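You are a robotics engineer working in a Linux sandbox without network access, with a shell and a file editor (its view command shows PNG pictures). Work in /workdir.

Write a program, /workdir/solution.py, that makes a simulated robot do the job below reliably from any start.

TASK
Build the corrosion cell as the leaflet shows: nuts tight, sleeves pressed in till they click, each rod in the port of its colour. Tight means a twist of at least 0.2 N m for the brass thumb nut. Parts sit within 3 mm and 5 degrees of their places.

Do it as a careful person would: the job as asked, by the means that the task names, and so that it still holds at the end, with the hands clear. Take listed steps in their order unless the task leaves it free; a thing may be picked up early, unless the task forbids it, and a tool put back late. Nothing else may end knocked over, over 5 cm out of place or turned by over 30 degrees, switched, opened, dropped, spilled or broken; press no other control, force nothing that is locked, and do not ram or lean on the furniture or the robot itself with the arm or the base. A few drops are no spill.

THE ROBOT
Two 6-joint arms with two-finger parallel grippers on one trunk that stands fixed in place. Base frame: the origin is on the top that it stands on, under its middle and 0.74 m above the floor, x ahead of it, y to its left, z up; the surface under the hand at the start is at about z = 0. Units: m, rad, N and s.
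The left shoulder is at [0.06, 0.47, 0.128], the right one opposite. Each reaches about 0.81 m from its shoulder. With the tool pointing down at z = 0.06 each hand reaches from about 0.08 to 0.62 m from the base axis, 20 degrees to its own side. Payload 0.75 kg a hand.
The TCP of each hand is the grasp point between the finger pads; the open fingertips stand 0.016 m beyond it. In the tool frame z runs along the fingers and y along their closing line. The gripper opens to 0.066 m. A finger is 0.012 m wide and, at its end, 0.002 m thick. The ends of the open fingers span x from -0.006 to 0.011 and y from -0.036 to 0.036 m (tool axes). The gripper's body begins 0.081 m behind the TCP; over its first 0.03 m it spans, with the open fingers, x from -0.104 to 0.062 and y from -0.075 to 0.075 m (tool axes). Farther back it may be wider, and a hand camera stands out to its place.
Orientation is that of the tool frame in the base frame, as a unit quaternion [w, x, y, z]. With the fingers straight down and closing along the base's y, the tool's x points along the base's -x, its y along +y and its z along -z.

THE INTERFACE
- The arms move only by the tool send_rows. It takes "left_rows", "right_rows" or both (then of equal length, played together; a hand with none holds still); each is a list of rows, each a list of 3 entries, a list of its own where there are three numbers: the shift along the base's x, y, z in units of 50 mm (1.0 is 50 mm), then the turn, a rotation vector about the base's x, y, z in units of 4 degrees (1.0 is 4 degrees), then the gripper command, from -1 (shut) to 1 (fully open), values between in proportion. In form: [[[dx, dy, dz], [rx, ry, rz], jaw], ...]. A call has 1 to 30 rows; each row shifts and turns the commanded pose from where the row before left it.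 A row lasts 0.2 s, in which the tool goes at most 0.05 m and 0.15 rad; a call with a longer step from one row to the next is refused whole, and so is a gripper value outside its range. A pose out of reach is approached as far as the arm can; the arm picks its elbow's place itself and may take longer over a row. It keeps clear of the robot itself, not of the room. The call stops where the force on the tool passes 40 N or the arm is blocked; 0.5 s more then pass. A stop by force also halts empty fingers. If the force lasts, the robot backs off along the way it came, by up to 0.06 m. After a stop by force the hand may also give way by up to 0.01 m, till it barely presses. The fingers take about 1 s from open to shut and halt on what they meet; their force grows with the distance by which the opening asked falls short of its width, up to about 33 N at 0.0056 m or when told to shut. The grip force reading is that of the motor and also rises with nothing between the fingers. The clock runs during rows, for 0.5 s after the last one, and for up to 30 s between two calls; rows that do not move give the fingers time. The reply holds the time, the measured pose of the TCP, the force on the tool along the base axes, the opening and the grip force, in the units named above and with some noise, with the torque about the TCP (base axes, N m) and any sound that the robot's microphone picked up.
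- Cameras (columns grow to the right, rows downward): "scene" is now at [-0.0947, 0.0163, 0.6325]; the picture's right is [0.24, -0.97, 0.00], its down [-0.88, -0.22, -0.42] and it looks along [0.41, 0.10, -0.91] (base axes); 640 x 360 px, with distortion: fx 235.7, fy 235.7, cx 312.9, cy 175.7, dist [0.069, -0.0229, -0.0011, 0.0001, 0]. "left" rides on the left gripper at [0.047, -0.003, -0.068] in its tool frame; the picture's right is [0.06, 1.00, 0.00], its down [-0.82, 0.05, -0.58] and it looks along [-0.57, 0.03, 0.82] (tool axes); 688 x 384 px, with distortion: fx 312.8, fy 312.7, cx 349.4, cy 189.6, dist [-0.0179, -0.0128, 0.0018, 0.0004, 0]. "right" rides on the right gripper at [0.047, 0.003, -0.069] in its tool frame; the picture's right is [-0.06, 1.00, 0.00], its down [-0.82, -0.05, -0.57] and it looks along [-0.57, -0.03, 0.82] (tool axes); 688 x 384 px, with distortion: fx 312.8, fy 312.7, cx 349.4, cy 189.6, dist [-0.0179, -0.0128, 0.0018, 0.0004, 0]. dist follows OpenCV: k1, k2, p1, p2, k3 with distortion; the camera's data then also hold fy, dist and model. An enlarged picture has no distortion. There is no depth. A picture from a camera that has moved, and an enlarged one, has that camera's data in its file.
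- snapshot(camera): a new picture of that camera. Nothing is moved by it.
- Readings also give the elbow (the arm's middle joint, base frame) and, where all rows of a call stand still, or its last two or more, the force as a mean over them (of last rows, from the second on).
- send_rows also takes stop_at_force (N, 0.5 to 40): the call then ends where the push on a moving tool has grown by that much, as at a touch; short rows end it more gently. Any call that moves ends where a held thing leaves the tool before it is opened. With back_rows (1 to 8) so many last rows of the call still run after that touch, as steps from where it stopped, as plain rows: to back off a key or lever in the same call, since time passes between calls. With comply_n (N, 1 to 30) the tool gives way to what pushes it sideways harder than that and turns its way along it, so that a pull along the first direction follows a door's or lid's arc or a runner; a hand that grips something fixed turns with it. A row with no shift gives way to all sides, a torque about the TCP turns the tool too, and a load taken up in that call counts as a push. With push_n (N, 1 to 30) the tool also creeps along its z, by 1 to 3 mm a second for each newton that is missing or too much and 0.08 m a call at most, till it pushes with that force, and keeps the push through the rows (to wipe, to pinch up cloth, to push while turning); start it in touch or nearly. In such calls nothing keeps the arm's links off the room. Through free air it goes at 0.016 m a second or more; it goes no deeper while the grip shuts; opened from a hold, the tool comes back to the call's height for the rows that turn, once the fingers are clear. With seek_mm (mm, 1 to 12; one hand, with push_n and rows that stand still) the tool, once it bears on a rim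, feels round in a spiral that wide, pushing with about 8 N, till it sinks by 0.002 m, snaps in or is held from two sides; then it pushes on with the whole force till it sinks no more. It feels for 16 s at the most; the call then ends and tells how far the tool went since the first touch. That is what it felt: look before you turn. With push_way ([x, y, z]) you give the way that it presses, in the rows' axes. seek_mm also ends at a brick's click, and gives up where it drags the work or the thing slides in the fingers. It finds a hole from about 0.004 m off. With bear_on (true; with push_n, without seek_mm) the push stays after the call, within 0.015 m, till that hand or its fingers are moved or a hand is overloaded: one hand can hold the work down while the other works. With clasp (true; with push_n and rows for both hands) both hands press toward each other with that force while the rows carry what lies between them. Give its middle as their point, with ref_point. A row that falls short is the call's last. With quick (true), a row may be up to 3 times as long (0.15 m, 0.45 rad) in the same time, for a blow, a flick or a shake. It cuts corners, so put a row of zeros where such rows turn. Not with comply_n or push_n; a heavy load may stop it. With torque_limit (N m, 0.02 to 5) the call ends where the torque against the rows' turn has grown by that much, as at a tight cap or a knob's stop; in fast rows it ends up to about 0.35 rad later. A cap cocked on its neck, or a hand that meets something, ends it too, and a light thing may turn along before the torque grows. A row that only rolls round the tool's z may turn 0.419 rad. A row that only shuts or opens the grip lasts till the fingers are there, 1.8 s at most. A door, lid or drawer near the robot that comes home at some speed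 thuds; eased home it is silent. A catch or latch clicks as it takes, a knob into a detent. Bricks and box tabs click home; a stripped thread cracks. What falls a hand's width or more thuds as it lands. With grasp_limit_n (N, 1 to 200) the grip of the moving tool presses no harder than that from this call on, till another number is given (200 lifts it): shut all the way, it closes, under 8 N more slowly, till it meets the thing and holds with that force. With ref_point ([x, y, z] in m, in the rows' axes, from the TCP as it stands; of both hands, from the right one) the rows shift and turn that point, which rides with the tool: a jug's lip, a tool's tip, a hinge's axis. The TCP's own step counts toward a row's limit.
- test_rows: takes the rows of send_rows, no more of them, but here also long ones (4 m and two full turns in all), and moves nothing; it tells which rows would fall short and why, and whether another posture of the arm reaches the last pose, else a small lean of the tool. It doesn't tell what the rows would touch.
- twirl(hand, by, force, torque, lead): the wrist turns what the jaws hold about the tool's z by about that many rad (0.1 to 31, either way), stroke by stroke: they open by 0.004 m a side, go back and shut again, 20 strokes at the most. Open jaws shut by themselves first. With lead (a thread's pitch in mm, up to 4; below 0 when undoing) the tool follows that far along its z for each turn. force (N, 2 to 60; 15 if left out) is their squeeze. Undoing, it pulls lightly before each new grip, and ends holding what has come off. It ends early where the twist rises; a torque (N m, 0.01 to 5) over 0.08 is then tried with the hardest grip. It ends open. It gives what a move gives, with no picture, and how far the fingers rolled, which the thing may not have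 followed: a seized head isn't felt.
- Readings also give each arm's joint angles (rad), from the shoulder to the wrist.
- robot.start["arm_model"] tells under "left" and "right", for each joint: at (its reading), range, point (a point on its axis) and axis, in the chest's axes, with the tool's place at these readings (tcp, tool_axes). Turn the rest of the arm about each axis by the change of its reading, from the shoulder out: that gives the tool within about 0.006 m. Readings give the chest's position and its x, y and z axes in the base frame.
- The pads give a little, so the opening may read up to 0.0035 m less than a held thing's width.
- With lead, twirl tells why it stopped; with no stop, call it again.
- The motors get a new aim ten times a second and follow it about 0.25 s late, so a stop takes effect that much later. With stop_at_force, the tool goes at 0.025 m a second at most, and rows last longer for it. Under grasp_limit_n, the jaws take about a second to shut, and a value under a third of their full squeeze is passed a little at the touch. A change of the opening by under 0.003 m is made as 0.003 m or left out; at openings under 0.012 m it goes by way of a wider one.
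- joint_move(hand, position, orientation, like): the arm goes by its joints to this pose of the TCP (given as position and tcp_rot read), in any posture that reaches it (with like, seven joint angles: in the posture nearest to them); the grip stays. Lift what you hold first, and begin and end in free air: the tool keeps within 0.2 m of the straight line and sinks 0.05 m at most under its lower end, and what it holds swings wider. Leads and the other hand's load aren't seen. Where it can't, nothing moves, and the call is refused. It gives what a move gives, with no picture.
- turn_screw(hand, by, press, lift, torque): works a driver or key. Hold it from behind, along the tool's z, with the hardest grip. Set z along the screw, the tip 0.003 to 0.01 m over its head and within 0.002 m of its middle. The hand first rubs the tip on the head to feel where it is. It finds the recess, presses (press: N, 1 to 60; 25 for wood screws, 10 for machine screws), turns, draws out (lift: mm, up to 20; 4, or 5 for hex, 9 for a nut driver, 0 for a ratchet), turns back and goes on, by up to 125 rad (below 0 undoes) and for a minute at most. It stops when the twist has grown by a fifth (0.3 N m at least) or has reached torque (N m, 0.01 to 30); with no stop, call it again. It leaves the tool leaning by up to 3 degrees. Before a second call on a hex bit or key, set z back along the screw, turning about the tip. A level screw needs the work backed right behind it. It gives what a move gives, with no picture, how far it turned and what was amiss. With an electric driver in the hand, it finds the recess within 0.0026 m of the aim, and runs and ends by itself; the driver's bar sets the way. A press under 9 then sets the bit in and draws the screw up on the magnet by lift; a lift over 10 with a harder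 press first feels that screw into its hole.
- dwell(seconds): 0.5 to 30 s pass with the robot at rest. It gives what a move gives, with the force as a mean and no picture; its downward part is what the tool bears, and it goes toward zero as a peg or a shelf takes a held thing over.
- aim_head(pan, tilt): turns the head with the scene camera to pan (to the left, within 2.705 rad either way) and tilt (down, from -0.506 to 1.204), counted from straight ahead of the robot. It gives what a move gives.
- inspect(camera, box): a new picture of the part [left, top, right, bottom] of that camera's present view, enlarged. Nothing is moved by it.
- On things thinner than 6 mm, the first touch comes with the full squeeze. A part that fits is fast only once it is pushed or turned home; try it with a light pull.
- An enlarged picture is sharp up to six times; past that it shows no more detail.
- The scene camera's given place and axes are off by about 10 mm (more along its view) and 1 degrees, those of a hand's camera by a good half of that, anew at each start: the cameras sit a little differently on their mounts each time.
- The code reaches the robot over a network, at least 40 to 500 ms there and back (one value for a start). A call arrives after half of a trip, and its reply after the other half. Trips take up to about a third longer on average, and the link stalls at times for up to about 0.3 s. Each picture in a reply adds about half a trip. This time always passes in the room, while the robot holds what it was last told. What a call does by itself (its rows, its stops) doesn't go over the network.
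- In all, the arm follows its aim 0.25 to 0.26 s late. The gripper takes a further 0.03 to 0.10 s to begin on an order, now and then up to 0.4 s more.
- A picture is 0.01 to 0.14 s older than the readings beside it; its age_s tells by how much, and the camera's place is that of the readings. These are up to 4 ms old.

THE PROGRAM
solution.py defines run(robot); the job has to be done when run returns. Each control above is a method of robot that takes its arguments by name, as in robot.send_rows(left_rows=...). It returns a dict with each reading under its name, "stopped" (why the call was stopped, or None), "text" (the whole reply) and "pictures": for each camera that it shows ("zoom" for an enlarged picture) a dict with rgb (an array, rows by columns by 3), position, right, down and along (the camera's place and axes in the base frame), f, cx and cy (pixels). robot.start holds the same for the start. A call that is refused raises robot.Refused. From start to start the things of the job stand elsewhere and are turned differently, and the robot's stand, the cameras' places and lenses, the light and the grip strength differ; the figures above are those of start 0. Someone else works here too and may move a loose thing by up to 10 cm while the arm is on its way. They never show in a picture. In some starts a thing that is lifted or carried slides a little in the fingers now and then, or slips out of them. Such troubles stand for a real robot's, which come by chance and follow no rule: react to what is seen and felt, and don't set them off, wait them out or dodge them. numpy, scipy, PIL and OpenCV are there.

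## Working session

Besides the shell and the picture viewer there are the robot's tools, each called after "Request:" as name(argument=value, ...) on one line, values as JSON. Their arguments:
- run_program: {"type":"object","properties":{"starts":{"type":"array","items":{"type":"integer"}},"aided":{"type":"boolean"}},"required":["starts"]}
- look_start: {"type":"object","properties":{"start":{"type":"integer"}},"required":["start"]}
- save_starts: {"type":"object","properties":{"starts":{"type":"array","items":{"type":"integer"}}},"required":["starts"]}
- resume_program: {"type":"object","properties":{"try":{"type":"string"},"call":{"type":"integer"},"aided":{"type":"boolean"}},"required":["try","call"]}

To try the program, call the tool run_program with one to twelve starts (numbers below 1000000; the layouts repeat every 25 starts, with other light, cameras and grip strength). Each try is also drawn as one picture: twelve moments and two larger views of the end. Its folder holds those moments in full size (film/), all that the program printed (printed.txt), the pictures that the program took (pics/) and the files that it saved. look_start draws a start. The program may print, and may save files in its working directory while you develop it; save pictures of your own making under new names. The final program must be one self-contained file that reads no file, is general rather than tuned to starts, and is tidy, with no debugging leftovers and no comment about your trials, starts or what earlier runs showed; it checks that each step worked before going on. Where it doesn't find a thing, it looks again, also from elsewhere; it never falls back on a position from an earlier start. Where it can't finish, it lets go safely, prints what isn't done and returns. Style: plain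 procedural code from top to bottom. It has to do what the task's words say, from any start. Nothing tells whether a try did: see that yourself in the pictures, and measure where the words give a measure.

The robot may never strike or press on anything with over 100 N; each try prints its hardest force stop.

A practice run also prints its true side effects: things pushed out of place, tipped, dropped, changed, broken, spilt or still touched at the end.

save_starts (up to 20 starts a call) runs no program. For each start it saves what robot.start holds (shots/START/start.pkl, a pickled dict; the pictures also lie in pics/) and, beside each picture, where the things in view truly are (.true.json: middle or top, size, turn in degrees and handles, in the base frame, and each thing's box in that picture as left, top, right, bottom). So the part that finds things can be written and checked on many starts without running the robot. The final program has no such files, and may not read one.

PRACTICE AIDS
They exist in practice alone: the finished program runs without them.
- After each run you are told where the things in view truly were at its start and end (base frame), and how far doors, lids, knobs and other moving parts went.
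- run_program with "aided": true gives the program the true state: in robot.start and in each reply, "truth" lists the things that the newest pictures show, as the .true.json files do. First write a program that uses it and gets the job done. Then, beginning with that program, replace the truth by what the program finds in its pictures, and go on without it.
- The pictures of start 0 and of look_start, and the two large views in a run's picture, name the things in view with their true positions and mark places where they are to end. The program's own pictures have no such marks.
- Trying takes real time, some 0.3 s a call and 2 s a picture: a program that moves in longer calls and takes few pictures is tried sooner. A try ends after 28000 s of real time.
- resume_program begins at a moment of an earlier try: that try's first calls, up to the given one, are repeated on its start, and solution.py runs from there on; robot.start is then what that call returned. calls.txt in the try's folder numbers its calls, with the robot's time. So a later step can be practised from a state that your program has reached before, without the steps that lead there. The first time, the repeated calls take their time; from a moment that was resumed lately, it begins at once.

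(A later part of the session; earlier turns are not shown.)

Request:
run_program(starts=[234,235,236,237,238,239,240,241,242,243,244,251], aided=false)

```text
start 234: the program ran to its end; ended at 1790 s after 972 calls; force stops 0; side effects: none; picture: runs/058_start234/film.png
truly, at the start (base frame, m): cell stand middle [0.186, 0.011, 0.06], turned 96.0 degrees; glass jar middle [0.207, 0.177, 0.041], turned -103.0 degrees; orange rim gasket middle [0.354, 0.181, 0.006], turned -102.0 degrees; white cell lid middle [0.305, 0.372, 0.014], turned -60.0 degrees; green specimen rod middle [0.361, -0.3, 0.077], turned -89.0 degrees; purple gas tube middle [0.362, -0.392, 0.068], turned -89.0 degrees; red graphite rod middle [0.359, -0.162, 0.068], turned -89.0 degrees; red graphite rod middle [0.362, -0.346, 0.068], turned -89.0 degrees; blue reference electrode middle [0.36, -0.254, 0.068], turned -89.0 degrees; yellow temperature probe middle [0.36, -0.208, 0.068], turned -89.0 degrees; brass thumb nut middle [0.324, 0.062, 0.008], turned -56.0 degrees; brass thumb nut middle [0.295, -0.486, 0.008], turned 164.0 degrees; brass thumb nut middle [0.424, -0.265, 0.008], turned -3.0 degrees; black port sleeve middle [0.393, -0.027, 0.012], turned -151.0 degrees; black port sleeve middle [0.344, -0.024, 0.012], turned 65.0 degrees; black port sleeve middle [0.475, -0.383, 0.012], turned -136.0 degrees
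truly, at the end (base frame, m): cell stand middle [0.186, 0.011, 0.06], turned 96.0 degrees; glass jar middle [0.186, 0.011, 0.05], turned -173.0 degrees; white cell lid middle [0.186, 0.01, 0.108], turned 96.0 degrees; green specimen rod middle [0.186, 0.011, 0.101], turned -99.0 degrees; purple gas tube middle [0.153, 0.007, 0.092], turned -89.0 degrees; red graphite rod middle [0.179, -0.022, 0.092], turned -109.0 degrees; red graphite rod middle [0.173, 0.041, 0.092], turned 106.0 degrees; blue reference electrode middle [0.215, -0.006, 0.092], turned 32.0 degrees; yellow temperature probe middle [0.211, 0.033, 0.092], turned -144.0 degrees; brass thumb nut middle [0.228, -0.039, 0.111], turned -129.0 degrees; brass thumb nut middle [0.121, 0.004, 0.111], turned -162.0 degrees; brass thumb nut middle [0.217, 0.067, 0.111], turned -38.0 degrees; black port sleeve middle [0.186, 0.01, 0.125], turned -126.0 degrees; black port sleeve middle [0.179, -0.022, 0.107], turned 111.0 degrees; black port sleeve middle [0.173, 0.041, 0.107], turned -61.0 degrees; black port sleeve middle [0.211, 0.032, 0.107], turned -157.0 degrees
Trouble: the right arm was stopped on its way: stopped in row 6 (right hand): the held thing left the tool; the commanded pose is now the measured one
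Trouble: the nut is not where it was
Trouble: the hand has drifted off a nut's axis
The cell is built.
calls 972 clock 1790 real 2861

start 235: the program ran to its end; ended at 1726 s after 839 calls; force stops 0; side effects: none; picture: runs/058_start235/film.png
truly, at the start (base frame, m): cell stand middle [0.165, -0.029, 0.06], turned 168.0 degrees; glass jar middle [0.198, 0.162, 0.041], turned -71.0 degrees; orange rim gasket middle [0.359, 0.186, 0.006], turned -109.0 degrees; white cell lid middle [0.256, 0.371, 0.014], turned 97.0 degrees; green specimen rod middle [0.348, -0.269, 0.077], turned -97.0 degrees; purple gas tube middle [0.336, -0.36, 0.068], turned -97.0 degrees; red graphite rod middle [0.365, -0.132, 0.068], turned -97.0 degrees; red graphite rod middle [0.342, -0.315, 0.068], turned -97.0 degrees; blue reference electrode middle [0.354, -0.223, 0.068], turned -97.0 degrees; yellow temperature probe middle [0.359, -0.178, 0.068], turned -97.0 degrees; brass thumb nut middle [0.461, -0.289, 0.008], turned -121.0 degrees; brass thumb nut middle [0.535, -0.268, 0.008], turned 122.0 degrees; brass thumb nut middle [0.259, -0.167, 0.008], turned 108.0 degrees; black port sleeve middle [0.256, -0.421, 0.012], turned 96.0 degrees; black port sleeve middle [0.171, -0.213, 0.012], turned 94.0 degrees; black port sleeve middle [0.325, 0.031, 0.012], turned -135.0 degrees
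truly, at the end (base frame, m): cell stand middle [0.165, -0.03, 0.06], turned 168.0 degrees; glass jar middle [0.165, -0.031, 0.05], turned -22.0 degrees; white cell lid middle [0.165, -0.03, 0.108], turned 168.0 degrees; green specimen rod middle [0.165, -0.03, 0.101], turned -90.0 degrees; purple gas tube middle [0.158, -0.062, 0.092], turned -40.0 degrees; red graphite rod middle [0.194, -0.047, 0.092], turned -50.0 degrees; red graphite rod middle [0.133, -0.034, 0.092], turned -154.0 degrees; blue reference electrode middle [0.19, -0.009, 0.092], turned 56.0 degrees; yellow temperature probe middle [0.152, 0.0, 0.092], turned 153.0 degrees; brass thumb nut middle [0.225, -0.005, 0.111], turned -65.0 degrees; brass thumb nut middle [0.121, 0.018, 0.111], turned 180.0 degrees; brass thumb nut middle [0.151, -0.094, 0.111], turned -107.0 degrees; black port sleeve middle [0.158, -0.063, 0.107], turned 174.0 degrees; black port sleeve middle [0.133, -0.034, 0.107], turned 66.0 degrees; black port sleeve middle [0.152, 0.0, 0.107], turned -102.0 degrees; black port sleeve middle [0.19, -0.008, 0.107], turned -177.0 degrees
Trouble: the lid is not where it was
The cell is built.
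calls 839 clock 1726 real 2687

start 236: the program ran to its end; ended at 1494 s after 807 calls; force stops 0; side effects: none; picture: runs/058_start236/film.png
truly, at the start (base frame, m): cell stand middle [0.252, -0.006, 0.06], turned -93.0 degrees; glass jar middle [0.172, 0.195, 0.041], turned -63.0 degrees; orange rim gasket middle [0.359, 0.194, 0.006], turned -93.0 degrees; white cell lid middle [0.359, 0.36, 0.014], turned 80.0 degrees; green specimen rod middle [0.393, -0.292, 0.077], turned -87.0 degrees; purple gas tube middle [0.397, -0.384, 0.068], turned -87.0 degrees; red graphite rod middle [0.386, -0.154, 0.068], turned -87.0 degrees; red graphite rod middle [0.395, -0.338, 0.068], turned -87.0 degrees; blue reference electrode middle [0.391, -0.246, 0.068], turned -87.0 degrees; yellow temperature probe middle [0.388, -0.2, 0.068], turned -87.0 degrees; brass thumb nut middle [0.369, -0.47, 0.008], turned 104.0 degrees; brass thumb nut middle [0.234, -0.201, 0.008], turned -105.0 degrees; brass thumb nut middle [0.125, -0.032, 0.008], turned -28.0 degrees; black port sleeve middle [0.265, -0.141, 0.012], turned 36.0 degrees; black port sleeve middle [0.395, 0.016, 0.012], turned -8.0 degrees; black port sleeve middle [0.393, -0.102, 0.012], turned -71.0 degrees
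truly, at the end (base frame, m): cell stand middle [0.252, -0.006, 0.06], turned -94.0 degrees; glass jar middle [0.251, -0.006, 0.05], turned -35.0 degrees; white cell lid middle [0.252, -0.006, 0.108], turned -94.0 degrees; green specimen rod middle [0.252, -0.006, 0.101], turned -98.0 degrees; purple gas tube middle [0.285, -0.009, 0.092], turned -101.0 degrees; red graphite rod middle [0.265, 0.025, 0.092], turned -110.0 degrees; red graphite rod middle [0.26, -0.038, 0.092], turned 69.0 degrees; blue reference electrode middle [0.227, 0.016, 0.092], turned -136.0 degrees; yellow temperature probe middle [0.224, -0.023, 0.092], turned -142.0 degrees; brass thumb nut middle [0.211, -0.057, 0.111], turned 80.0 degrees; brass thumb nut middle [0.316, -0.011, 0.111], turned -84.0 degrees; brass thumb nut middle [0.218, 0.05, 0.111], turned 44.0 degrees; black port sleeve middle [0.26, -0.038, 0.107], turned 43.0 degrees; black port sleeve middle [0.264, 0.025, 0.107], turned -61.0 degrees; black port sleeve middle [0.285, -0.008, 0.107], turned -138.0 degrees; black port sleeve middle [0.227, 0.015, 0.107], turned -25.0 degrees
The cell is built.
calls 807 clock 1494 real 2326

start 237: the program ran to its end; ended at 1595 s after 915 calls; force stops 0; side effects: none; picture: runs/058_start237/film.png
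truly, at the start (base frame, m): cell stand middle [0.33, -0.05, 0.06], turned -90.0 degrees; glass jar middle [0.213, 0.117, 0.041], turned -96.0 degrees; orange rim gasket middle [0.406, 0.12, 0.006], turned -66.0 degrees; white cell lid middle [0.312, 0.323, 0.014], turned 29.0 degrees; green specimen rod middle [0.411, -0.336, 0.077], turned -88.0 degrees; purple gas tube middle [0.414, -0.428, 0.068], turned -88.0 degrees; red graphite rod middle [0.407, -0.198, 0.068], turned -88.0 degrees; red graphite rod middle [0.413, -0.382, 0.068], turned -88.0 degrees; blue reference electrode middle [0.41, -0.29, 0.068], turned -88.0 degrees; yellow temperature probe middle [0.409, -0.244, 0.068], turned -88.0 degrees; brass thumb nut middle [0.327, -0.422, 0.008], turned -8.0 degrees; brass thumb nut middle [0.479, -0.281, 0.008], turned -179.0 degrees; brass thumb nut middle [0.441, -0.076, 0.008], turned -104.0 degrees; black port sleeve middle [0.209, -0.465, 0.012], turned 168.0 degrees; black port sleeve middle [0.202, -0.012, 0.012], turned 102.0 degrees; black port sleeve middle [0.097, -0.225, 0.012], turned -125.0 degrees
truly, at the end (base frame, m): cell stand middle [0.33, -0.052, 0.06], turned -91.0 degrees; glass jar middle [0.33, -0.051, 0.05], turned -69.0 degrees; white cell lid middle [0.329, -0.052, 0.108], turned -91.0 degrees; green specimen rod middle [0.329, -0.052, 0.101], turned -115.0 degrees; purple gas tube middle [0.362, -0.053, 0.092], turned -90.0 degrees; red graphite rod middle [0.34, -0.021, 0.092], turned -109.0 degrees; red graphite rod middle [0.339, -0.083, 0.092], turned 65.0 degrees; blue reference electrode middle [0.303, -0.033, 0.092], turned -129.0 degrees; yellow temperature probe middle [0.302, -0.071, 0.092], turned -143.0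 degrees; brass thumb nut middle [0.395, -0.053, 0.111], turned 143.0 degrees; brass thumb nut middle [0.291, -0.104, 0.111], turned -163.0 degrees; brass thumb nut middle [0.293, 0.002, 0.111], turned 62.0 degrees; black port sleeve middle [0.329, -0.052, 0.125], turned -103.0 degrees; black port sleeve middle [0.362, -0.052, 0.107], turned -180.0 degrees; black port sleeve middle [0.302, -0.071, 0.107], turned -146.0 degrees; black port sleeve middle [0.34, -0.021, 0.107], turned -37.0 degrees
Trouble: the jar is not where it was
The cell is built.
calls 915 clock 1595 real 2549

start 238: the program ran to its end; ended at 1518 s after 861 calls; force stops 0; side effects: none; picture: runs/058_start238/film.png
truly, at the start (base frame, m): cell stand middle [0.33, 0.0, 0.06], turned -90.0 degrees; glass jar middle [0.15, 0.142, 0.041], turned -61.0 degrees; orange rim gasket middle [0.391, 0.158, 0.006], turned -80.0 degrees; white cell lid middle [0.369, 0.351, 0.014], turned -45.0 degrees; green specimen rod middle [0.413, -0.28, 0.077], turned -82.0 degrees; purple gas tube middle [0.426, -0.371, 0.068], turned -82.0 degrees; red graphite rod middle [0.393, -0.143, 0.068], turned -82.0 degrees; red graphite rod middle [0.419, -0.325, 0.068], turned -82.0 degrees; blue reference electrode middle [0.406, -0.234, 0.068], turned -82.0 degrees; yellow temperature probe middle [0.4, -0.189, 0.068], turned -82.0 degrees; brass thumb nut middle [0.453, 0.028, 0.008], turned -74.0 degrees; brass thumb nut middle [0.568, -0.234, 0.008], turned -37.0 degrees; brass thumb nut middle [0.305, -0.174, 0.008], turned 173.0 degrees; black port sleeve middle [0.155, -0.004, 0.012], turned 126.0 degrees; black port sleeve middle [0.276, -0.385, 0.012], turned 156.0 degrees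; black port sleeve middle [0.276, -0.29, 0.012], turned 116.0 degrees
truly, at the end (base frame, m): cell stand middle [0.33, 0.0, 0.06], turned -90.0 degrees; glass jar middle [0.33, 0.0, 0.05], turned -11.0 degrees; white cell lid middle [0.331, 0.0, 0.108], turned -90.0 degrees; green specimen rod middle [0.33, 0.0, 0.101], turned -112.0 degrees; purple gas tube middle [0.364, 0.0, 0.092], turned -78.0 degrees; red graphite rod middle [0.341, 0.031, 0.092], turned 60.0 degrees; red graphite rod middle [0.341, -0.031, 0.092], turned 70.0 degrees; blue reference electrode middle [0.304, 0.019, 0.092], turned -104.0 degrees; yellow temperature probe middle [0.304, -0.02, 0.092], turned -158.0 degrees; brass thumb nut middle [0.293, 0.053, 0.111], turned -68.0 degrees; brass thumb nut middle [0.293, -0.054, 0.111], turned 82.0 degrees; brass thumb nut middle [0.395, 0.0, 0.111], turned 131.0 degrees; black port sleeve middle [0.341, 0.031, 0.107], turned 136.0 degrees; black port sleeve middle [0.341, -0.031, 0.107], turned -150.0 degrees; black port sleeve middle [0.304, -0.019, 0.107], turned 135.0 degrees; black port sleeve middle [0.364, 0.0, 0.107], turned 178.0 degrees
The cell is built.
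calls 861 clock 1518 real 2429

start 239: the program ran to its end; ended at 921 s after 478 calls; force stops 0; side effects: none; picture: runs/058_start239/film.png
truly, at the start (base frame, m): cell stand middle [0.386, -0.057, 0.06], turned -3.0 degrees; glass jar middle [0.304, 0.111, 0.041], turned -88.0 degrees; orange rim gasket middle [0.203, -0.014, 0.006], turned 89.0 degrees; white cell lid middle [0.199, 0.282, 0.014], turned -65.0 degrees; green specimen rod middle [0.428, -0.34, 0.077], turned -91.0 degrees; purple gas tube middle [0.427, -0.432, 0.068], turned -91.0 degrees; red graphite rod middle [0.429, -0.202, 0.068], turned -91.0 degrees; red graphite rod middle [0.427, -0.386, 0.068], turned -91.0 degrees; blue reference electrode middle [0.428, -0.294, 0.068], turned -91.0 degrees; yellow temperature probe middle [0.429, -0.248, 0.068], turned -91.0 degrees; brass thumb nut middle [0.545, -0.396, 0.008], turned -123.0 degrees; brass thumb nut middle [0.321, -0.262, 0.008], turned 116.0 degrees; brass thumb nut middle [0.33, -0.469, 0.008], turned 35.0 degrees; black port sleeve middle [0.137, -0.37, 0.012], turned -110.0 degrees; black port sleeve middle [0.55, -0.311, 0.012], turned 63.0 degrees; black port sleeve middle [0.432, -0.517, 0.012], turned 101.0 degrees
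truly, at the end (base frame, m): cell stand middle [0.387, -0.057, 0.06], turned -3.0 degrees; glass jar middle [0.387, -0.057, 0.05], turned -165.0 degrees; orange rim gasket middle [0.387, -0.057, 0.088], turned 60.0 degrees; white cell lid middle [0.387, -0.057, 0.108], turned -4.0 degrees; green specimen rod middle [0.428, -0.34, 0.077], turned -91.0 degrees; purple gas tube middle [0.427, -0.432, 0.068], turned -91.0 degrees; red graphite rod middle [0.429, -0.202, 0.068], turned -91.0 degrees; red graphite rod middle [0.427, -0.386, 0.068], turned -91.0 degrees; blue reference electrode middle [0.428, -0.294, 0.068], turned -91.0 degrees; yellow temperature probe middle [0.429, -0.248, 0.068], turned -91.0 degrees; brass thumb nut middle [0.438, -0.097, 0.111], turned 168.0 degrees; brass thumb nut middle [0.39, 0.008, 0.111], turned 118.0 degrees; brass thumb nut middle [0.332, -0.091, 0.111], turned 42.0 degrees; black port sleeve middle [0.137, -0.371, 0.012], turned -110.0 degrees; black port sleeve middle [0.55, -0.311, 0.012], turned 63.0 degrees; black port sleeve middle [0.432, -0.517, 0.012], turned 101.0 degrees
Trouble: a pose is out of the right arm's reach
Trouble: a pose is out of the right arm's reach
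Trouble: a pose is out of the right arm's reach
Trouble: a pose is out of the right arm's reach
Trouble: a pose is out of the right arm's reach
Trouble: a pose is out of the right arm's reach
Trouble: a pose is out of the right arm's reach
Trouble: a pose is out of the right arm's reach
Trouble: a pose is out of the right arm's reach
Trouble: a pose is out of the right arm's reach
Stopped: a step failed 10 times
Trouble: a pose is out of the right arm's reach
Trouble: a pose is out of the right arm's reach
Trouble: a pose is out of the right arm's reach
Stopped: a step failed 3 times
Trouble: a pose is out of the right arm's reach
Stopped: a step failed 1 times
The hands are not clear.
Not done: sleeve not in place, sleeve not in place, sleeve not in place, sleeve not in place, sleeve not in place, sleeve not in place, green rod not in place, red rod not in place, red rod not in place, yellow rod not in place, blue rod not in place, purple rod not in place
calls 478 clock 921 real 1543

start 240: the program ran to its end; ended at 2029 s after 927 calls; force stops 0; side effects: none; picture: runs/058_start240/film.png
truly, at the start (base frame, m): cell stand middle [0.33, -0.05, 0.06], turned -90.0 degrees; glass jar middle [0.123, -0.102, 0.041], turned 75.0 degrees; orange rim gasket middle [0.343, 0.139, 0.006], turned -153.0 degrees; white cell lid middle [0.386, 0.414, 0.014], turned 152.0 degrees; green specimen rod middle [0.43, -0.323, 0.077], turned -90.0 degrees; purple gas tube middle [0.43, -0.415, 0.068], turned -90.0 degrees; red graphite rod middle [0.43, -0.185, 0.068], turned -90.0 degrees; red graphite rod middle [0.43, -0.369, 0.068], turned -90.0 degrees; blue reference electrode middle [0.43, -0.277, 0.068], turned -90.0 degrees; yellow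 temperature probe middle [0.43, -0.231, 0.068], turned -90.0 degrees; brass thumb nut middle [0.23, -0.417, 0.008], turned -2.0 degrees; brass thumb nut middle [0.443, -0.098, 0.008], turned 106.0 degrees; brass thumb nut middle [0.287, -0.177, 0.008], turned 54.0 degrees; black port sleeve middle [0.187, 0.051, 0.012], turned -78.0 degrees; black port sleeve middle [0.334, -0.248, 0.012], turned -8.0 degrees; black port sleeve middle [0.238, -0.183, 0.012], turned -142.0 degrees
truly, at the end (base frame, m): cell stand middle [0.331, -0.05, 0.06], turned -90.0 degrees; glass jar middle [0.33, -0.049, 0.05], turned 31.0 degrees; orange rim gasket middle [0.331, -0.048, 0.088], turned -104.0 degrees; white cell lid middle [0.331, -0.049, 0.108], turned -90.0 degrees; green specimen rod middle [0.331, -0.05, 0.101], turned -116.0 degrees; purple gas tube middle [0.364, -0.05, 0.092], turned -91.0 degrees; red graphite rod middle [0.342, -0.018, 0.092], turned -111.0 degrees; red graphite rod middle [0.341, -0.08, 0.092], turned 75.0 degrees; blue reference electrode middle [0.304, -0.03, 0.092], turned -129.0 degrees; yellow temperature probe middle [0.304, -0.069, 0.092], turned -159.0 degrees; brass thumb nut middle [0.293, 0.004, 0.112], turned 154.0 degrees; brass thumb nut middle [0.293, -0.103, 0.111], turned 17.0 degrees; brass thumb nut middle [0.396, -0.05, 0.111], turned 26.0 degrees; black port sleeve middle [0.331, -0.049, 0.125], turned -98.0 degrees; black port sleeve middle [0.304, -0.03, 0.107], turned -38.0 degrees; black port sleeve middle [0.364, -0.05, 0.107], turned -118.0 degrees
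Trouble: the sleeve is not where it was
The cell is built.
calls 927 clock 2029 real 2991

start 241: the program ran to its end; ended at 1697 s after 848 calls; force stops 0; side effects: none; picture: runs/058_start241/film.png
truly, at the start (base frame, m): cell stand middle [0.347, -0.042, 0.06], turned -94.0 degrees; glass jar middle [0.422, 0.266, 0.041], turned -3.0 degrees; orange rim gasket middle [0.344, 0.14, 0.006], turned -92.0 degrees; white cell lid middle [0.114, 0.176, 0.014], turned 172.0 degrees; green specimen rod middle [0.414, -0.341, 0.077], turned -95.0 degrees; purple gas tube middle [0.406, -0.433, 0.068], turned -95.0 degrees; red graphite rod middle [0.427, -0.204, 0.068], turned -95.0 degrees; red graphite rod middle [0.41, -0.387, 0.068], turned -95.0 degrees; blue reference electrode middle [0.419, -0.296, 0.068], turned -95.0 degrees; yellow temperature probe middle [0.423, -0.25, 0.068], turned -95.0 degrees; brass thumb nut middle [0.524, -0.354, 0.008], turned 70.0 degrees; brass thumb nut middle [0.336, -0.195, 0.008], turned -166.0 degrees; brass thumb nut middle [0.287, -0.342, 0.008], turned 85.0 degrees; black port sleeve middle [0.207, -0.434, 0.012], turned 27.0 degrees; black port sleeve middle [0.252, -0.271, 0.012], turned -108.0 degrees; black port sleeve middle [0.177, -0.134, 0.012], turned 7.0 degrees
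truly, at the end (base frame, m): cell stand middle [0.347, -0.042, 0.06], turned -94.0 degrees; glass jar middle [0.347, -0.042, 0.05], turned -7.0 degrees; orange rim gasket middle [0.347, -0.042, 0.088], turned -38.0 degrees; white cell lid middle [0.347, -0.043, 0.108], turned -94.0 degrees; green specimen rod middle [0.347, -0.042, 0.101], turned -115.0 degrees; purple gas tube middle [0.38, -0.046, 0.092], turned -92.0 degrees; red graphite rod middle [0.355, -0.075, 0.092], turned -90.0 degrees; red graphite rod middle [0.359, -0.012, 0.092], turned 51.0 degrees; blue reference electrode middle [0.322, -0.021, 0.092], turned -121.0 degrees; yellow temperature probe middle [0.319, -0.06, 0.092], turned -148.0 degrees; brass thumb nut middle [0.306, -0.093, 0.111], turned -17.0 degrees; brass thumb nut middle [0.314, 0.014, 0.111], turned -158.0 degrees; brass thumb nut middle [0.412, -0.047, 0.111], turned 44.0 degrees; black port sleeve middle [0.359, -0.012, 0.107], turned -78.0 degrees; black port sleeve middle [0.347, -0.043, 0.125], turned -101.0 degrees; black port sleeve middle [0.379, -0.045, 0.107], turned -96.0 degrees
The cell is built.
calls 848 clock 1697 real 2674

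start 242: the program ran to its end; ended at 1954 s after 981 calls; force stops 0; side effects: none; picture: runs/058_start242/film.png
truly, at the start (base frame, m): cell stand middle [0.173, -0.002, 0.06], turned 74.0 degrees; glass jar middle [0.17, 0.181, 0.041], turned -76.0 degrees; orange rim gasket middle [0.329, 0.195, 0.006], turned -87.0 degrees; white cell lid middle [0.262, 0.371, 0.014], turned 69.0 degrees; green specimen rod middle [0.385, -0.3, 0.077], turned -93.0 degrees; purple gas tube middle [0.379, -0.392, 0.068], turned -93.0 degrees; red graphite rod middle [0.392, -0.162, 0.068], turned -93.0 degrees; red graphite rod middle [0.382, -0.346, 0.068], turned -93.0 degrees; blue reference electrode middle [0.387, -0.254, 0.068], turned -93.0 degrees; yellow temperature probe middle [0.39, -0.208, 0.068], turned -93.0 degrees; brass thumb nut middle [0.3, -0.18, 0.008], turned 155.0 degrees; brass thumb nut middle [0.308, -0.473, 0.008], turned -113.0 degrees; brass thumb nut middle [0.323, -0.321, 0.008], turned -89.0 degrees; black port sleeve middle [0.206, -0.232, 0.012], turned -75.0 degrees; black port sleeve middle [0.355, 0.005, 0.012], turned 11.0 degrees; black port sleeve middle [0.317, -0.084, 0.012], turned -123.0 degrees
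truly, at the end (base frame, m): cell stand middle [0.172, 0.0, 0.06], turned 72.0 degrees; glass jar middle [0.172, 0.001, 0.05], turned -12.0 degrees; orange rim gasket middle [0.172, 0.0, 0.088], turned -147.0 degrees; white cell lid middle [0.172, 0.0, 0.108], turned 72.0 degrees; green specimen rod middle [0.172, 0.001, 0.101], turned -87.0 degrees; purple gas tube middle [0.14, 0.01, 0.092], turned -91.0 degrees; red graphite rod middle [0.153, -0.026, 0.092], turned -107.0 degrees; red graphite rod middle [0.172, 0.033, 0.092], turned 79.0 degrees; blue reference electrode middle [0.191, -0.026, 0.092], turned -21.0 degrees; yellow temperature probe middle [0.203, 0.01, 0.092], turned -161.0 degrees; brass thumb nut middle [0.11, 0.02, 0.111], turned 12.0 degrees; brass thumb nut middle [0.224, 0.04, 0.111], turned -135.0 degrees; brass thumb nut middle [0.191, -0.062, 0.111], turned -160.0 degrees; black port sleeve middle [0.172, 0.033, 0.107], turned -59.0 degrees; black port sleeve middle [0.203, 0.01, 0.107], turned 7.0 degrees; black port sleeve middle [0.172, 0.0, 0.125], turned 27.0 degrees
Trouble: the hand has drifted off a nut's axis
Trouble: the sleeve is not where it was
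The cell is built.
calls 981 clock 1953 real 2950

start 243: the program ran to its end; ended at 1912 s after 879 calls; force stops 0; side effects: none; picture: runs/058_start243/film.png
truly, at the start (base frame, m): cell stand middle [0.268, 0.01, 0.06], turned -86.0 degrees; glass jar middle [0.237, 0.174, 0.041], turned -69.0 degrees; orange rim gasket middle [0.375, 0.165, 0.006], turned -90.0 degrees; white cell lid middle [0.35, 0.397, 0.014], turned -84.0 degrees; green specimen rod middle [0.38, -0.273, 0.077], turned -90.0 degrees; purple gas tube middle [0.38, -0.365, 0.068], turned -90.0 degrees; red graphite rod middle [0.38, -0.135, 0.068], turned -90.0 degrees; red graphite rod middle [0.38, -0.319, 0.068], turned -90.0 degrees; blue reference electrode middle [0.38, -0.227, 0.068], turned -90.0 degrees; yellow temperature probe middle [0.38, -0.181, 0.068], turned -90.0 degrees; brass thumb nut middle [0.514, -0.238, 0.008], turned -142.0 degrees; brass thumb nut middle [0.164, -0.335, 0.008], turned 123.0 degrees; brass thumb nut middle [0.208, -0.408, 0.008], turned 101.0 degrees; black port sleeve middle [0.131, -0.151, 0.012], turned -30.0 degrees; black port sleeve middle [0.585, -0.323, 0.012], turned -136.0 degrees; black port sleeve middle [0.107, 0.022, 0.012], turned 112.0 degrees
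truly, at the end (base frame, m): cell stand middle [0.269, 0.01, 0.06], turned -86.0 degrees; glass jar middle [0.269, 0.01, 0.05], turned -42.0 degrees; white cell lid middle [0.269, 0.01, 0.108], turned -86.0 degrees; green specimen rod middle [0.269, 0.01, 0.101], turned -106.0 degrees; purple gas tube middle [0.302, 0.013, 0.092], turned -96.0 degrees; red graphite rod middle [0.277, 0.042, 0.092], turned -98.0 degrees; red graphite rod middle [0.282, -0.02, 0.092], turned -90.0 degrees; blue reference electrode middle [0.241, 0.028, 0.092], turned -124.0 degrees; yellow temperature probe middle [0.244, -0.011, 0.092], turned -138.0 degrees; brass thumb nut middle [0.236, -0.046, 0.111], turned 56.0 degrees; brass thumb nut middle [0.333, 0.015, 0.111], turned -73.0 degrees; brass thumb nut middle [0.227, 0.06, 0.111], turned -42.0 degrees; black port sleeve middle [0.282, -0.021, 0.107], turned -30.0 degrees; black port sleeve middle [0.241, 0.027, 0.107], turned -21.0 degrees; black port sleeve middle [0.277, 0.042, 0.107], turned -18.0 degrees; black port sleeve middle [0.244, -0.011, 0.107], turned 13.0 degrees
The cell is built.
calls 879 clock 1912 real 2804

start 244: the program ran to its end; ended at 1797 s after 939 calls; force stops 0; side effects: none; picture: runs/058_start244/film.png
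truly, at the start (base frame, m): cell stand middle [0.298, 0.0, 0.06], turned -91.0 degrees; glass jar middle [0.11, 0.171, 0.041], turned -2.0 degrees; orange rim gasket middle [0.37, 0.168, 0.006], turned -95.0 degrees; white cell lid middle [0.255, 0.347, 0.014], turned -168.0 degrees; green specimen rod middle [0.365, -0.283, 0.077], turned -91.0 degrees; purple gas tube middle [0.364, -0.375, 0.068], turned -91.0 degrees; red graphite rod middle [0.367, -0.145, 0.068], turned -91.0 degrees; red graphite rod middle [0.365, -0.329, 0.068], turned -91.0 degrees; blue reference electrode middle [0.366, -0.237, 0.068], turned -91.0 degrees; yellow temperature probe middle [0.367, -0.191, 0.068], turned -91.0 degrees; brass thumb nut middle [0.177, -0.122, 0.008], turned -66.0 degrees; brass thumb nut middle [0.183, -0.344, 0.008], turned 8.0 degrees; brass thumb nut middle [0.182, -0.071, 0.008], turned 17.0 degrees; black port sleeve middle [0.221, 0.111, 0.012], turned 126.0 degrees; black port sleeve middle [0.439, -0.347, 0.012], turned 154.0 degrees; black port sleeve middle [0.132, -0.061, 0.012], turned -13.0 degrees
truly, at the end (base frame, m): cell stand middle [0.301, -0.005, 0.06], turned -95.0 degrees; glass jar middle [0.301, -0.005, 0.05], turned 29.0 degrees; white cell lid middle [0.302, -0.005, 0.108], turned -95.0 degrees; green specimen rod middle [0.302, -0.005, 0.101], turned -110.0 degrees; purple gas tube middle [0.335, -0.008, 0.092], turned 8.0 degrees; red graphite rod middle [0.314, 0.026, 0.092], turned -125.0 degrees; red graphite rod middle [0.309, -0.037, 0.092], turned -111.0 degrees; blue reference electrode middle [0.277, 0.017, 0.092], turned -126.0 degrees; yellow temperature probe middle [0.273, -0.022, 0.092], turned -155.0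 degrees; brass thumb nut middle [0.259, -0.055, 0.111], turned 176.0 degrees; brass thumb nut middle [0.366, -0.011, 0.111], turned -95.0 degrees; brass thumb nut middle [0.269, 0.051, 0.112], turned -97.0 degrees; black port sleeve middle [0.277, 0.017, 0.107], turned -74.0 degrees; black port sleeve middle [0.273, -0.022, 0.107], turned 174.0 degrees; black port sleeve middle [0.314, 0.026, 0.107], turned -28.0 degrees; black port sleeve middle [0.302, -0.005, 0.125], turned 38.0 degrees
Trouble: the stand is not where it was
Trouble: the left arm was stopped on its way: stopped in row 5 (left hand): the held thing left the tool; the commanded pose is now the measured one
Trouble: the hand has drifted off a nut's axis
Trouble: the hand has drifted off a nut's axis
The cell is built.
calls 939 clock 1796 real 2732

start 251: the program ran to its end; ended at 1716 s after 954 calls; force stops 0; side effects: none; picture: runs/058_start251/film.png
truly, at the start (base frame, m): cell stand middle [0.174, -0.001, 0.06], turned -103.0 degrees; glass jar middle [0.088, 0.167, 0.041], turned -83.0 degrees; orange rim gasket middle [0.25, 0.19, 0.006], turned -68.0 degrees; white cell lid middle [0.233, 0.389, 0.014], turned 152.0 degrees; green specimen rod middle [0.293, -0.315, 0.077], turned -86.0 degrees; purple gas tube middle [0.299, -0.407, 0.068], turned -86.0 degrees; red graphite rod middle [0.284, -0.177, 0.068], turned -86.0 degrees; red graphite rod middle [0.296, -0.361, 0.068], turned -86.0 degrees; blue reference electrode middle [0.29, -0.269, 0.068], turned -86.0 degrees; yellow temperature probe middle [0.287, -0.223, 0.068], turned -86.0 degrees; brass thumb nut middle [0.062, -0.158, 0.008], turned -109.0 degrees; brass thumb nut middle [0.224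, -0.471, 0.008], turned -143.0 degrees; brass thumb nut middle [0.128, -0.179, 0.008], turned 120.0 degrees; black port sleeve middle [0.109, -0.322, 0.012], turned 56.0 degrees; black port sleeve middle [0.316, -0.041, 0.012], turned -126.0 degrees; black port sleeve middle [0.152, -0.13, 0.012], turned -1.0 degrees
truly, at the end (base frame, m): cell stand middle [0.175, -0.003, 0.06], turned -104.0 degrees; glass jar middle [0.175, -0.004, 0.05], turned -42.0 degrees; white cell lid middle [0.176, -0.003, 0.108], turned -105.0 degrees; green specimen rod middle [0.176, -0.003, 0.101], turned -91.0 degrees; purple gas tube middle [0.208, -0.011, 0.092], turned 59.0 degrees; red graphite rod middle [0.194, 0.025, 0.092], turned -120.0 degrees; red graphite rod middle [0.178, -0.036, 0.092], turned 63.0 degrees; blue reference electrode middle [0.155, 0.022, 0.092], turned -135.0 degrees; yellow temperature probe middle [0.145, -0.015, 0.092], turned -155.0 degrees; brass thumb nut middle [0.152, 0.058, 0.111], turned -103.0 degrees; brass thumb nut middle [0.126, -0.046, 0.111], turned -82.0 degrees; brass thumb nut middle [0.238, -0.02, 0.111], turned 28.0 degrees; black port sleeve middle [0.193, 0.025, 0.107], turned 7.0 degrees; black port sleeve middle [0.208, -0.011, 0.107], turned -116.0 degrees; black port sleeve middle [0.178, -0.036, 0.107], turned 5.0 degrees; black port sleeve middle [0.145, -0.015, 0.107], turned 40.0 degrees
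Trouble: the stand is not where it was
Trouble: the stand is not where it was
Trouble: the stand is not where it was
Trouble: the hand has drifted off a nut's axis
The cell is built.
calls 954 clock 1716 real 2738
```

```bash
cd /workdir; cp -r src my/backup/src_058; cat my/lg.sh; tail -62 runs/058_start239/log.txt | cut -c1-230 | head -48; python3 my/drag.py 058
```

```text
#!/bin/bash
# lg.sh rundir from to [pattern]  -> compact log lines between two call numbers
awk -F'[][|]' -v a=${2:-0} -v b=${3:-99999} '/^\[/{c=$2} c>=a&&c<=b' /workdir/runs/$(cd /workdir/runs; ls -d $1 2>/dev/null || ls -d $1*)/log.txt | grep -v '  spot\|  placing\|span\|torque grew' | grep -E "${4:-.}" | sed -E 's/ TRUE/ T/g; s/\| tilt/|/g; s/^\[([0-9]+)\|[0-9]+\|[0-9]+\]/\1/; s/ was \([^)]*\)//; s/ +/ /g; s/yaw //g; s/-0\.0 /0 /g; s/ 0\.0 / 0 /g' | cut -c1-${W:-170}
[426|836|1424]    > send_rows F [6.1, -7.0, 4.7] w 0.026 | stopped in row 5 (left hand): the torque grew by the amount asked; the commanded pose is now the measured one
[426|836|1424] turned 0.11 of 0.45 {'torque_limit': 0.3} lag 0.0 torque -0.30 [ 6.1 -7.   4.7] [-2.11  2.87 -3.59]
[428|839|1427] STEP tighten [] 
[428|839|1427] UPRIGHT nut right 53.25707506930904 0.0 1.529817340180785
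[433|852|1438] measure lid #72 (393.5 -64.3 93.9 | tilt -0.0 -0.0 yaw 86.0) 0.99 was (393.2 -64.5 93.8 | tilt 0.0 0.0 yaw 86.2) 
[436|857|1442] closed in (1.0 -0.1 0.1 | tilt -0.0 -0.0 yaw -0.0)
[436|857|1442] span [np.float64(-2.6000000000000005), np.float64(2.6000000000000005)]
[436|857|1442]    aside 1.0
[438|859|1443]    off by 1.3 [ 0.04 -3.93  1.91 -2.32  1.17  6.06]
[440|861|1446] regrip [-1.22  0.02  1.26] 0.026 33.0
[440|861|1446]    aside 1.2
[441|865|1458] turned 0.77 of 0.80 {'torque_limit': 0.22} lag 28.5 torque 0.25 [-0.3 -0.5  0.1] [-0.38  0.27  1.75]
[441|865|1458]    aside 0.5
[443|868|1461]    off by 1.8 [ 0.04 -1.63  0.38 -0.79 -0.37  7.59]
[445|870|1464] regrip [-1.24  0.49 -1.81] 0.026 33.0
[445|870|1464]    aside 1.3
[446|873|1473]    > send_rows F [-3.3, -3.1, 0.1] w 0.026 | stopped in row 6 (right hand): the torque grew by the amount asked; the commanded pose is now the measured one
[446|873|1473] turned 0.36 of 0.80 {'torque_limit': 0.22} lag 0.0 torque -0.16 [-3.3 -3.1  0.1] [-1.24  0.49 -1.81]
[447|876|1481]    > send_rows F [1.0, 0.3, 0.9] w 0.026 | stopped in row 7 (right hand): the torque grew by the amount asked; the commanded pose is now the measured one
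[447|876|1481] turned 0.31 of 0.45 {'torque_limit': 0.3} lag 0.0 torque -0.15 [1.  0.3 0.9] [ 0.08 -0.11 -1.81]
[449|879|1484] STEP tighten [] 
[449|879|1484] UPRIGHT nut right 43.52871702666594 0.0 1.5165147951515063
[453|883|1489] measure lid #73 (393.1 -65.1 93.7 | tilt 0.2 -0.2 yaw 86.0) 0.91 was (393.5 -64.3 93.9 | tilt 0.0 0.0 yaw 86.0) 
[455|887|1492] closed in (0.9 0.5 0.7 | tilt 0.2 0.1 yaw -0.0)
[455|887|1492] span [np.float64(-2.6000000000000005), np.float64(2.6000000000000005)]
[455|887|1492]    aside 1.1
[458|890|1496] regrip [-1.27 -1.3  -1.26] 0.026 33.1
[458|890|1496]    aside 1.9
[459|893|1504] turned 0.78 of 0.80 {'torque_limit': 0.22} lag 19.3 torque 0.14 [-3.1 -4.4 -1.1] [-2.12 -0.84 -1.44]
[459|893|1504]    aside 2.4
[462|896|1508] regrip [-0.55  0.23 -0.08] 0.026 33.2
[462|896|1508]    aside 0.6
[463|898|1514]    > send_rows F [3.7, 2.1, 1.5] w 0.026 | stopped in row 4 (right hand): the torque grew by the amount asked; the commanded pose is now the measured one
[463|898|1514] turned 0.19 of 0.80 {'torque_limit': 0.22} lag 0.0 torque -0.17 [3.7 2.1 1.5] [-0.55  0.23 -0.07]
[464|900|1521]    > send_rows F [3.6, 3.6, 1.8] w 0.0264 | stopped in row 5 (right hand): the torque grew by the amount asked; the commanded pose is now the measured one
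[464|900|1521] turned 0.21 of 0.45 {'torque_limit': 0.3} lag 0.0 torque -0.19 [3.6 3.6 1.8] [-0.55  0.23 -0.07]
[466|903|1524] STEP install_next ['sleeve'] 
[466|903|1525] PLAN sleeve right [ 50. -20.] 12.081707067109331 0
[470|911|1534]   any way [(75, 0.96, 8, 1), (75, 0.95, 8, 1), (74, 0.95, 8, 1), (69, 0.88, 7, 0), (66, 0.87, 7, 0)]
[470|911|1534] lie sleeve #74 [ 142.46 -378.32    0.  ] (135.1 -372.4 0.3 | tilt 6.0 -4.7 yaw -44.8) tilt 8 evidence 75 share 0.96 
[471|911|1536] measure sleeve #75 (135.3 -372.5 0.1 | tilt 5.6 -4.0 yaw -44.8) 0.94 was (135.1 -372.4 0.3 | tilt 6.0 -4.7 yaw -44.8) 
[473|917|1538] closed in (-0.3 -0.3 0.3 | tilt -0.1 -0.1 yaw -0.2)
[474|917|1539] measure sleeve #76 (134.8 -372.3 0.1 | tilt 5.5 -4.0 yaw -44.8) 0.61 was (135.3 -372.5 0.1 | tilt 5.6 -4.0 yaw -44.8) 
[475|918|1540] closed 0.0198 33.1
[475|918|1540] TROUBLE a pose is out of the right arm's reach File "solution.py", line 747, in need_joints
[475|918|1540] TROUBLE a pose is out of the right arm's reach File "solution.py", line 747, in need_joints
[475|918|1540] TROUBLE a pose is out of the right arm's reach File "solution.py", line 747, in need_joints
[475|918|1540] TROUBLE a pose is out of the right arm's reach File "solution.py", line 747, in need_joints
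058_start234    0.3  0.7  0.1  0.4  0.3  0.5  total  0.3 mm -0.1 deg  max regrip 3.5 turn 2.3 low -1.7
058_start235    0.4  0.5  0.2  0.5  0.6  0.4  total  0.6 mm -0.1 deg  max regrip 2.0 turn 2.0 low -2.1
058_start236    0.3  0.1  0.2  0.4  0.9  0.4  total  0.5 mm -1.0 deg  max regrip 2.2 turn 3.1 low -2.0
058_start237    0.4  0.3  0.5  0.5  0.5  0.3  total  1.5 mm -0.8 deg  max regrip 1.6 turn 1.7 low -3.2
058_start238    0.5  0.4  0.2  0.3  1.3  1.4  total  1.3 mm -0.3 deg  max regrip 3.2 turn 2.9 low -2.8
058_start239    0.7  0.4  0.5  0.6  0.0  0.0  total  0.7 mm -0.8 deg  max regrip 2.4 turn 4.1 low -3.6
058_start240    0.6  0.5  0.4  0.6  0.7  0.6  total  2.0 mm -0.4 deg  max regrip 2.8 turn 2.3 low -2.8
058_start241    0.6  0.5  0.9  0.7  0.3  0.6  total  0.6 mm -0.3 deg  max regrip 2.8 turn 3.2 low -2.1
058_start242    0.5  0.9  0.9  0.4  1.0  1.1  total  1.4 mm -1.5 deg  max regrip 2.9 turn 3.7 low -1.7
058_start243    0.1  0.0  1.0  0.1  1.3  1.4  total  1.3 mm  0.1 deg  max regrip 3.3 turn 2.7 low -3.0
058_start244    0.5  6.2  0.0  0.4  1.3  0.5  total  5.6 mm -4.0 deg  max regrip 2.9 turn 6.8 low -2.9
058_start251    0.3  1.0  1.7  0.1  0.5  0.5  total  2.5 mm -1.9 deg  max regrip 2.1 turn 4.0 low -1.7
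regrip 352 [0.9 1.4 2.1 2.4 3. ] [-3.9 -2.3  0.1  1.6  2.3]
turn 384 [0.9 1.4 2.  2.7 3.7] [-2.9 -1.7  0.4  2.1  2.8]
```

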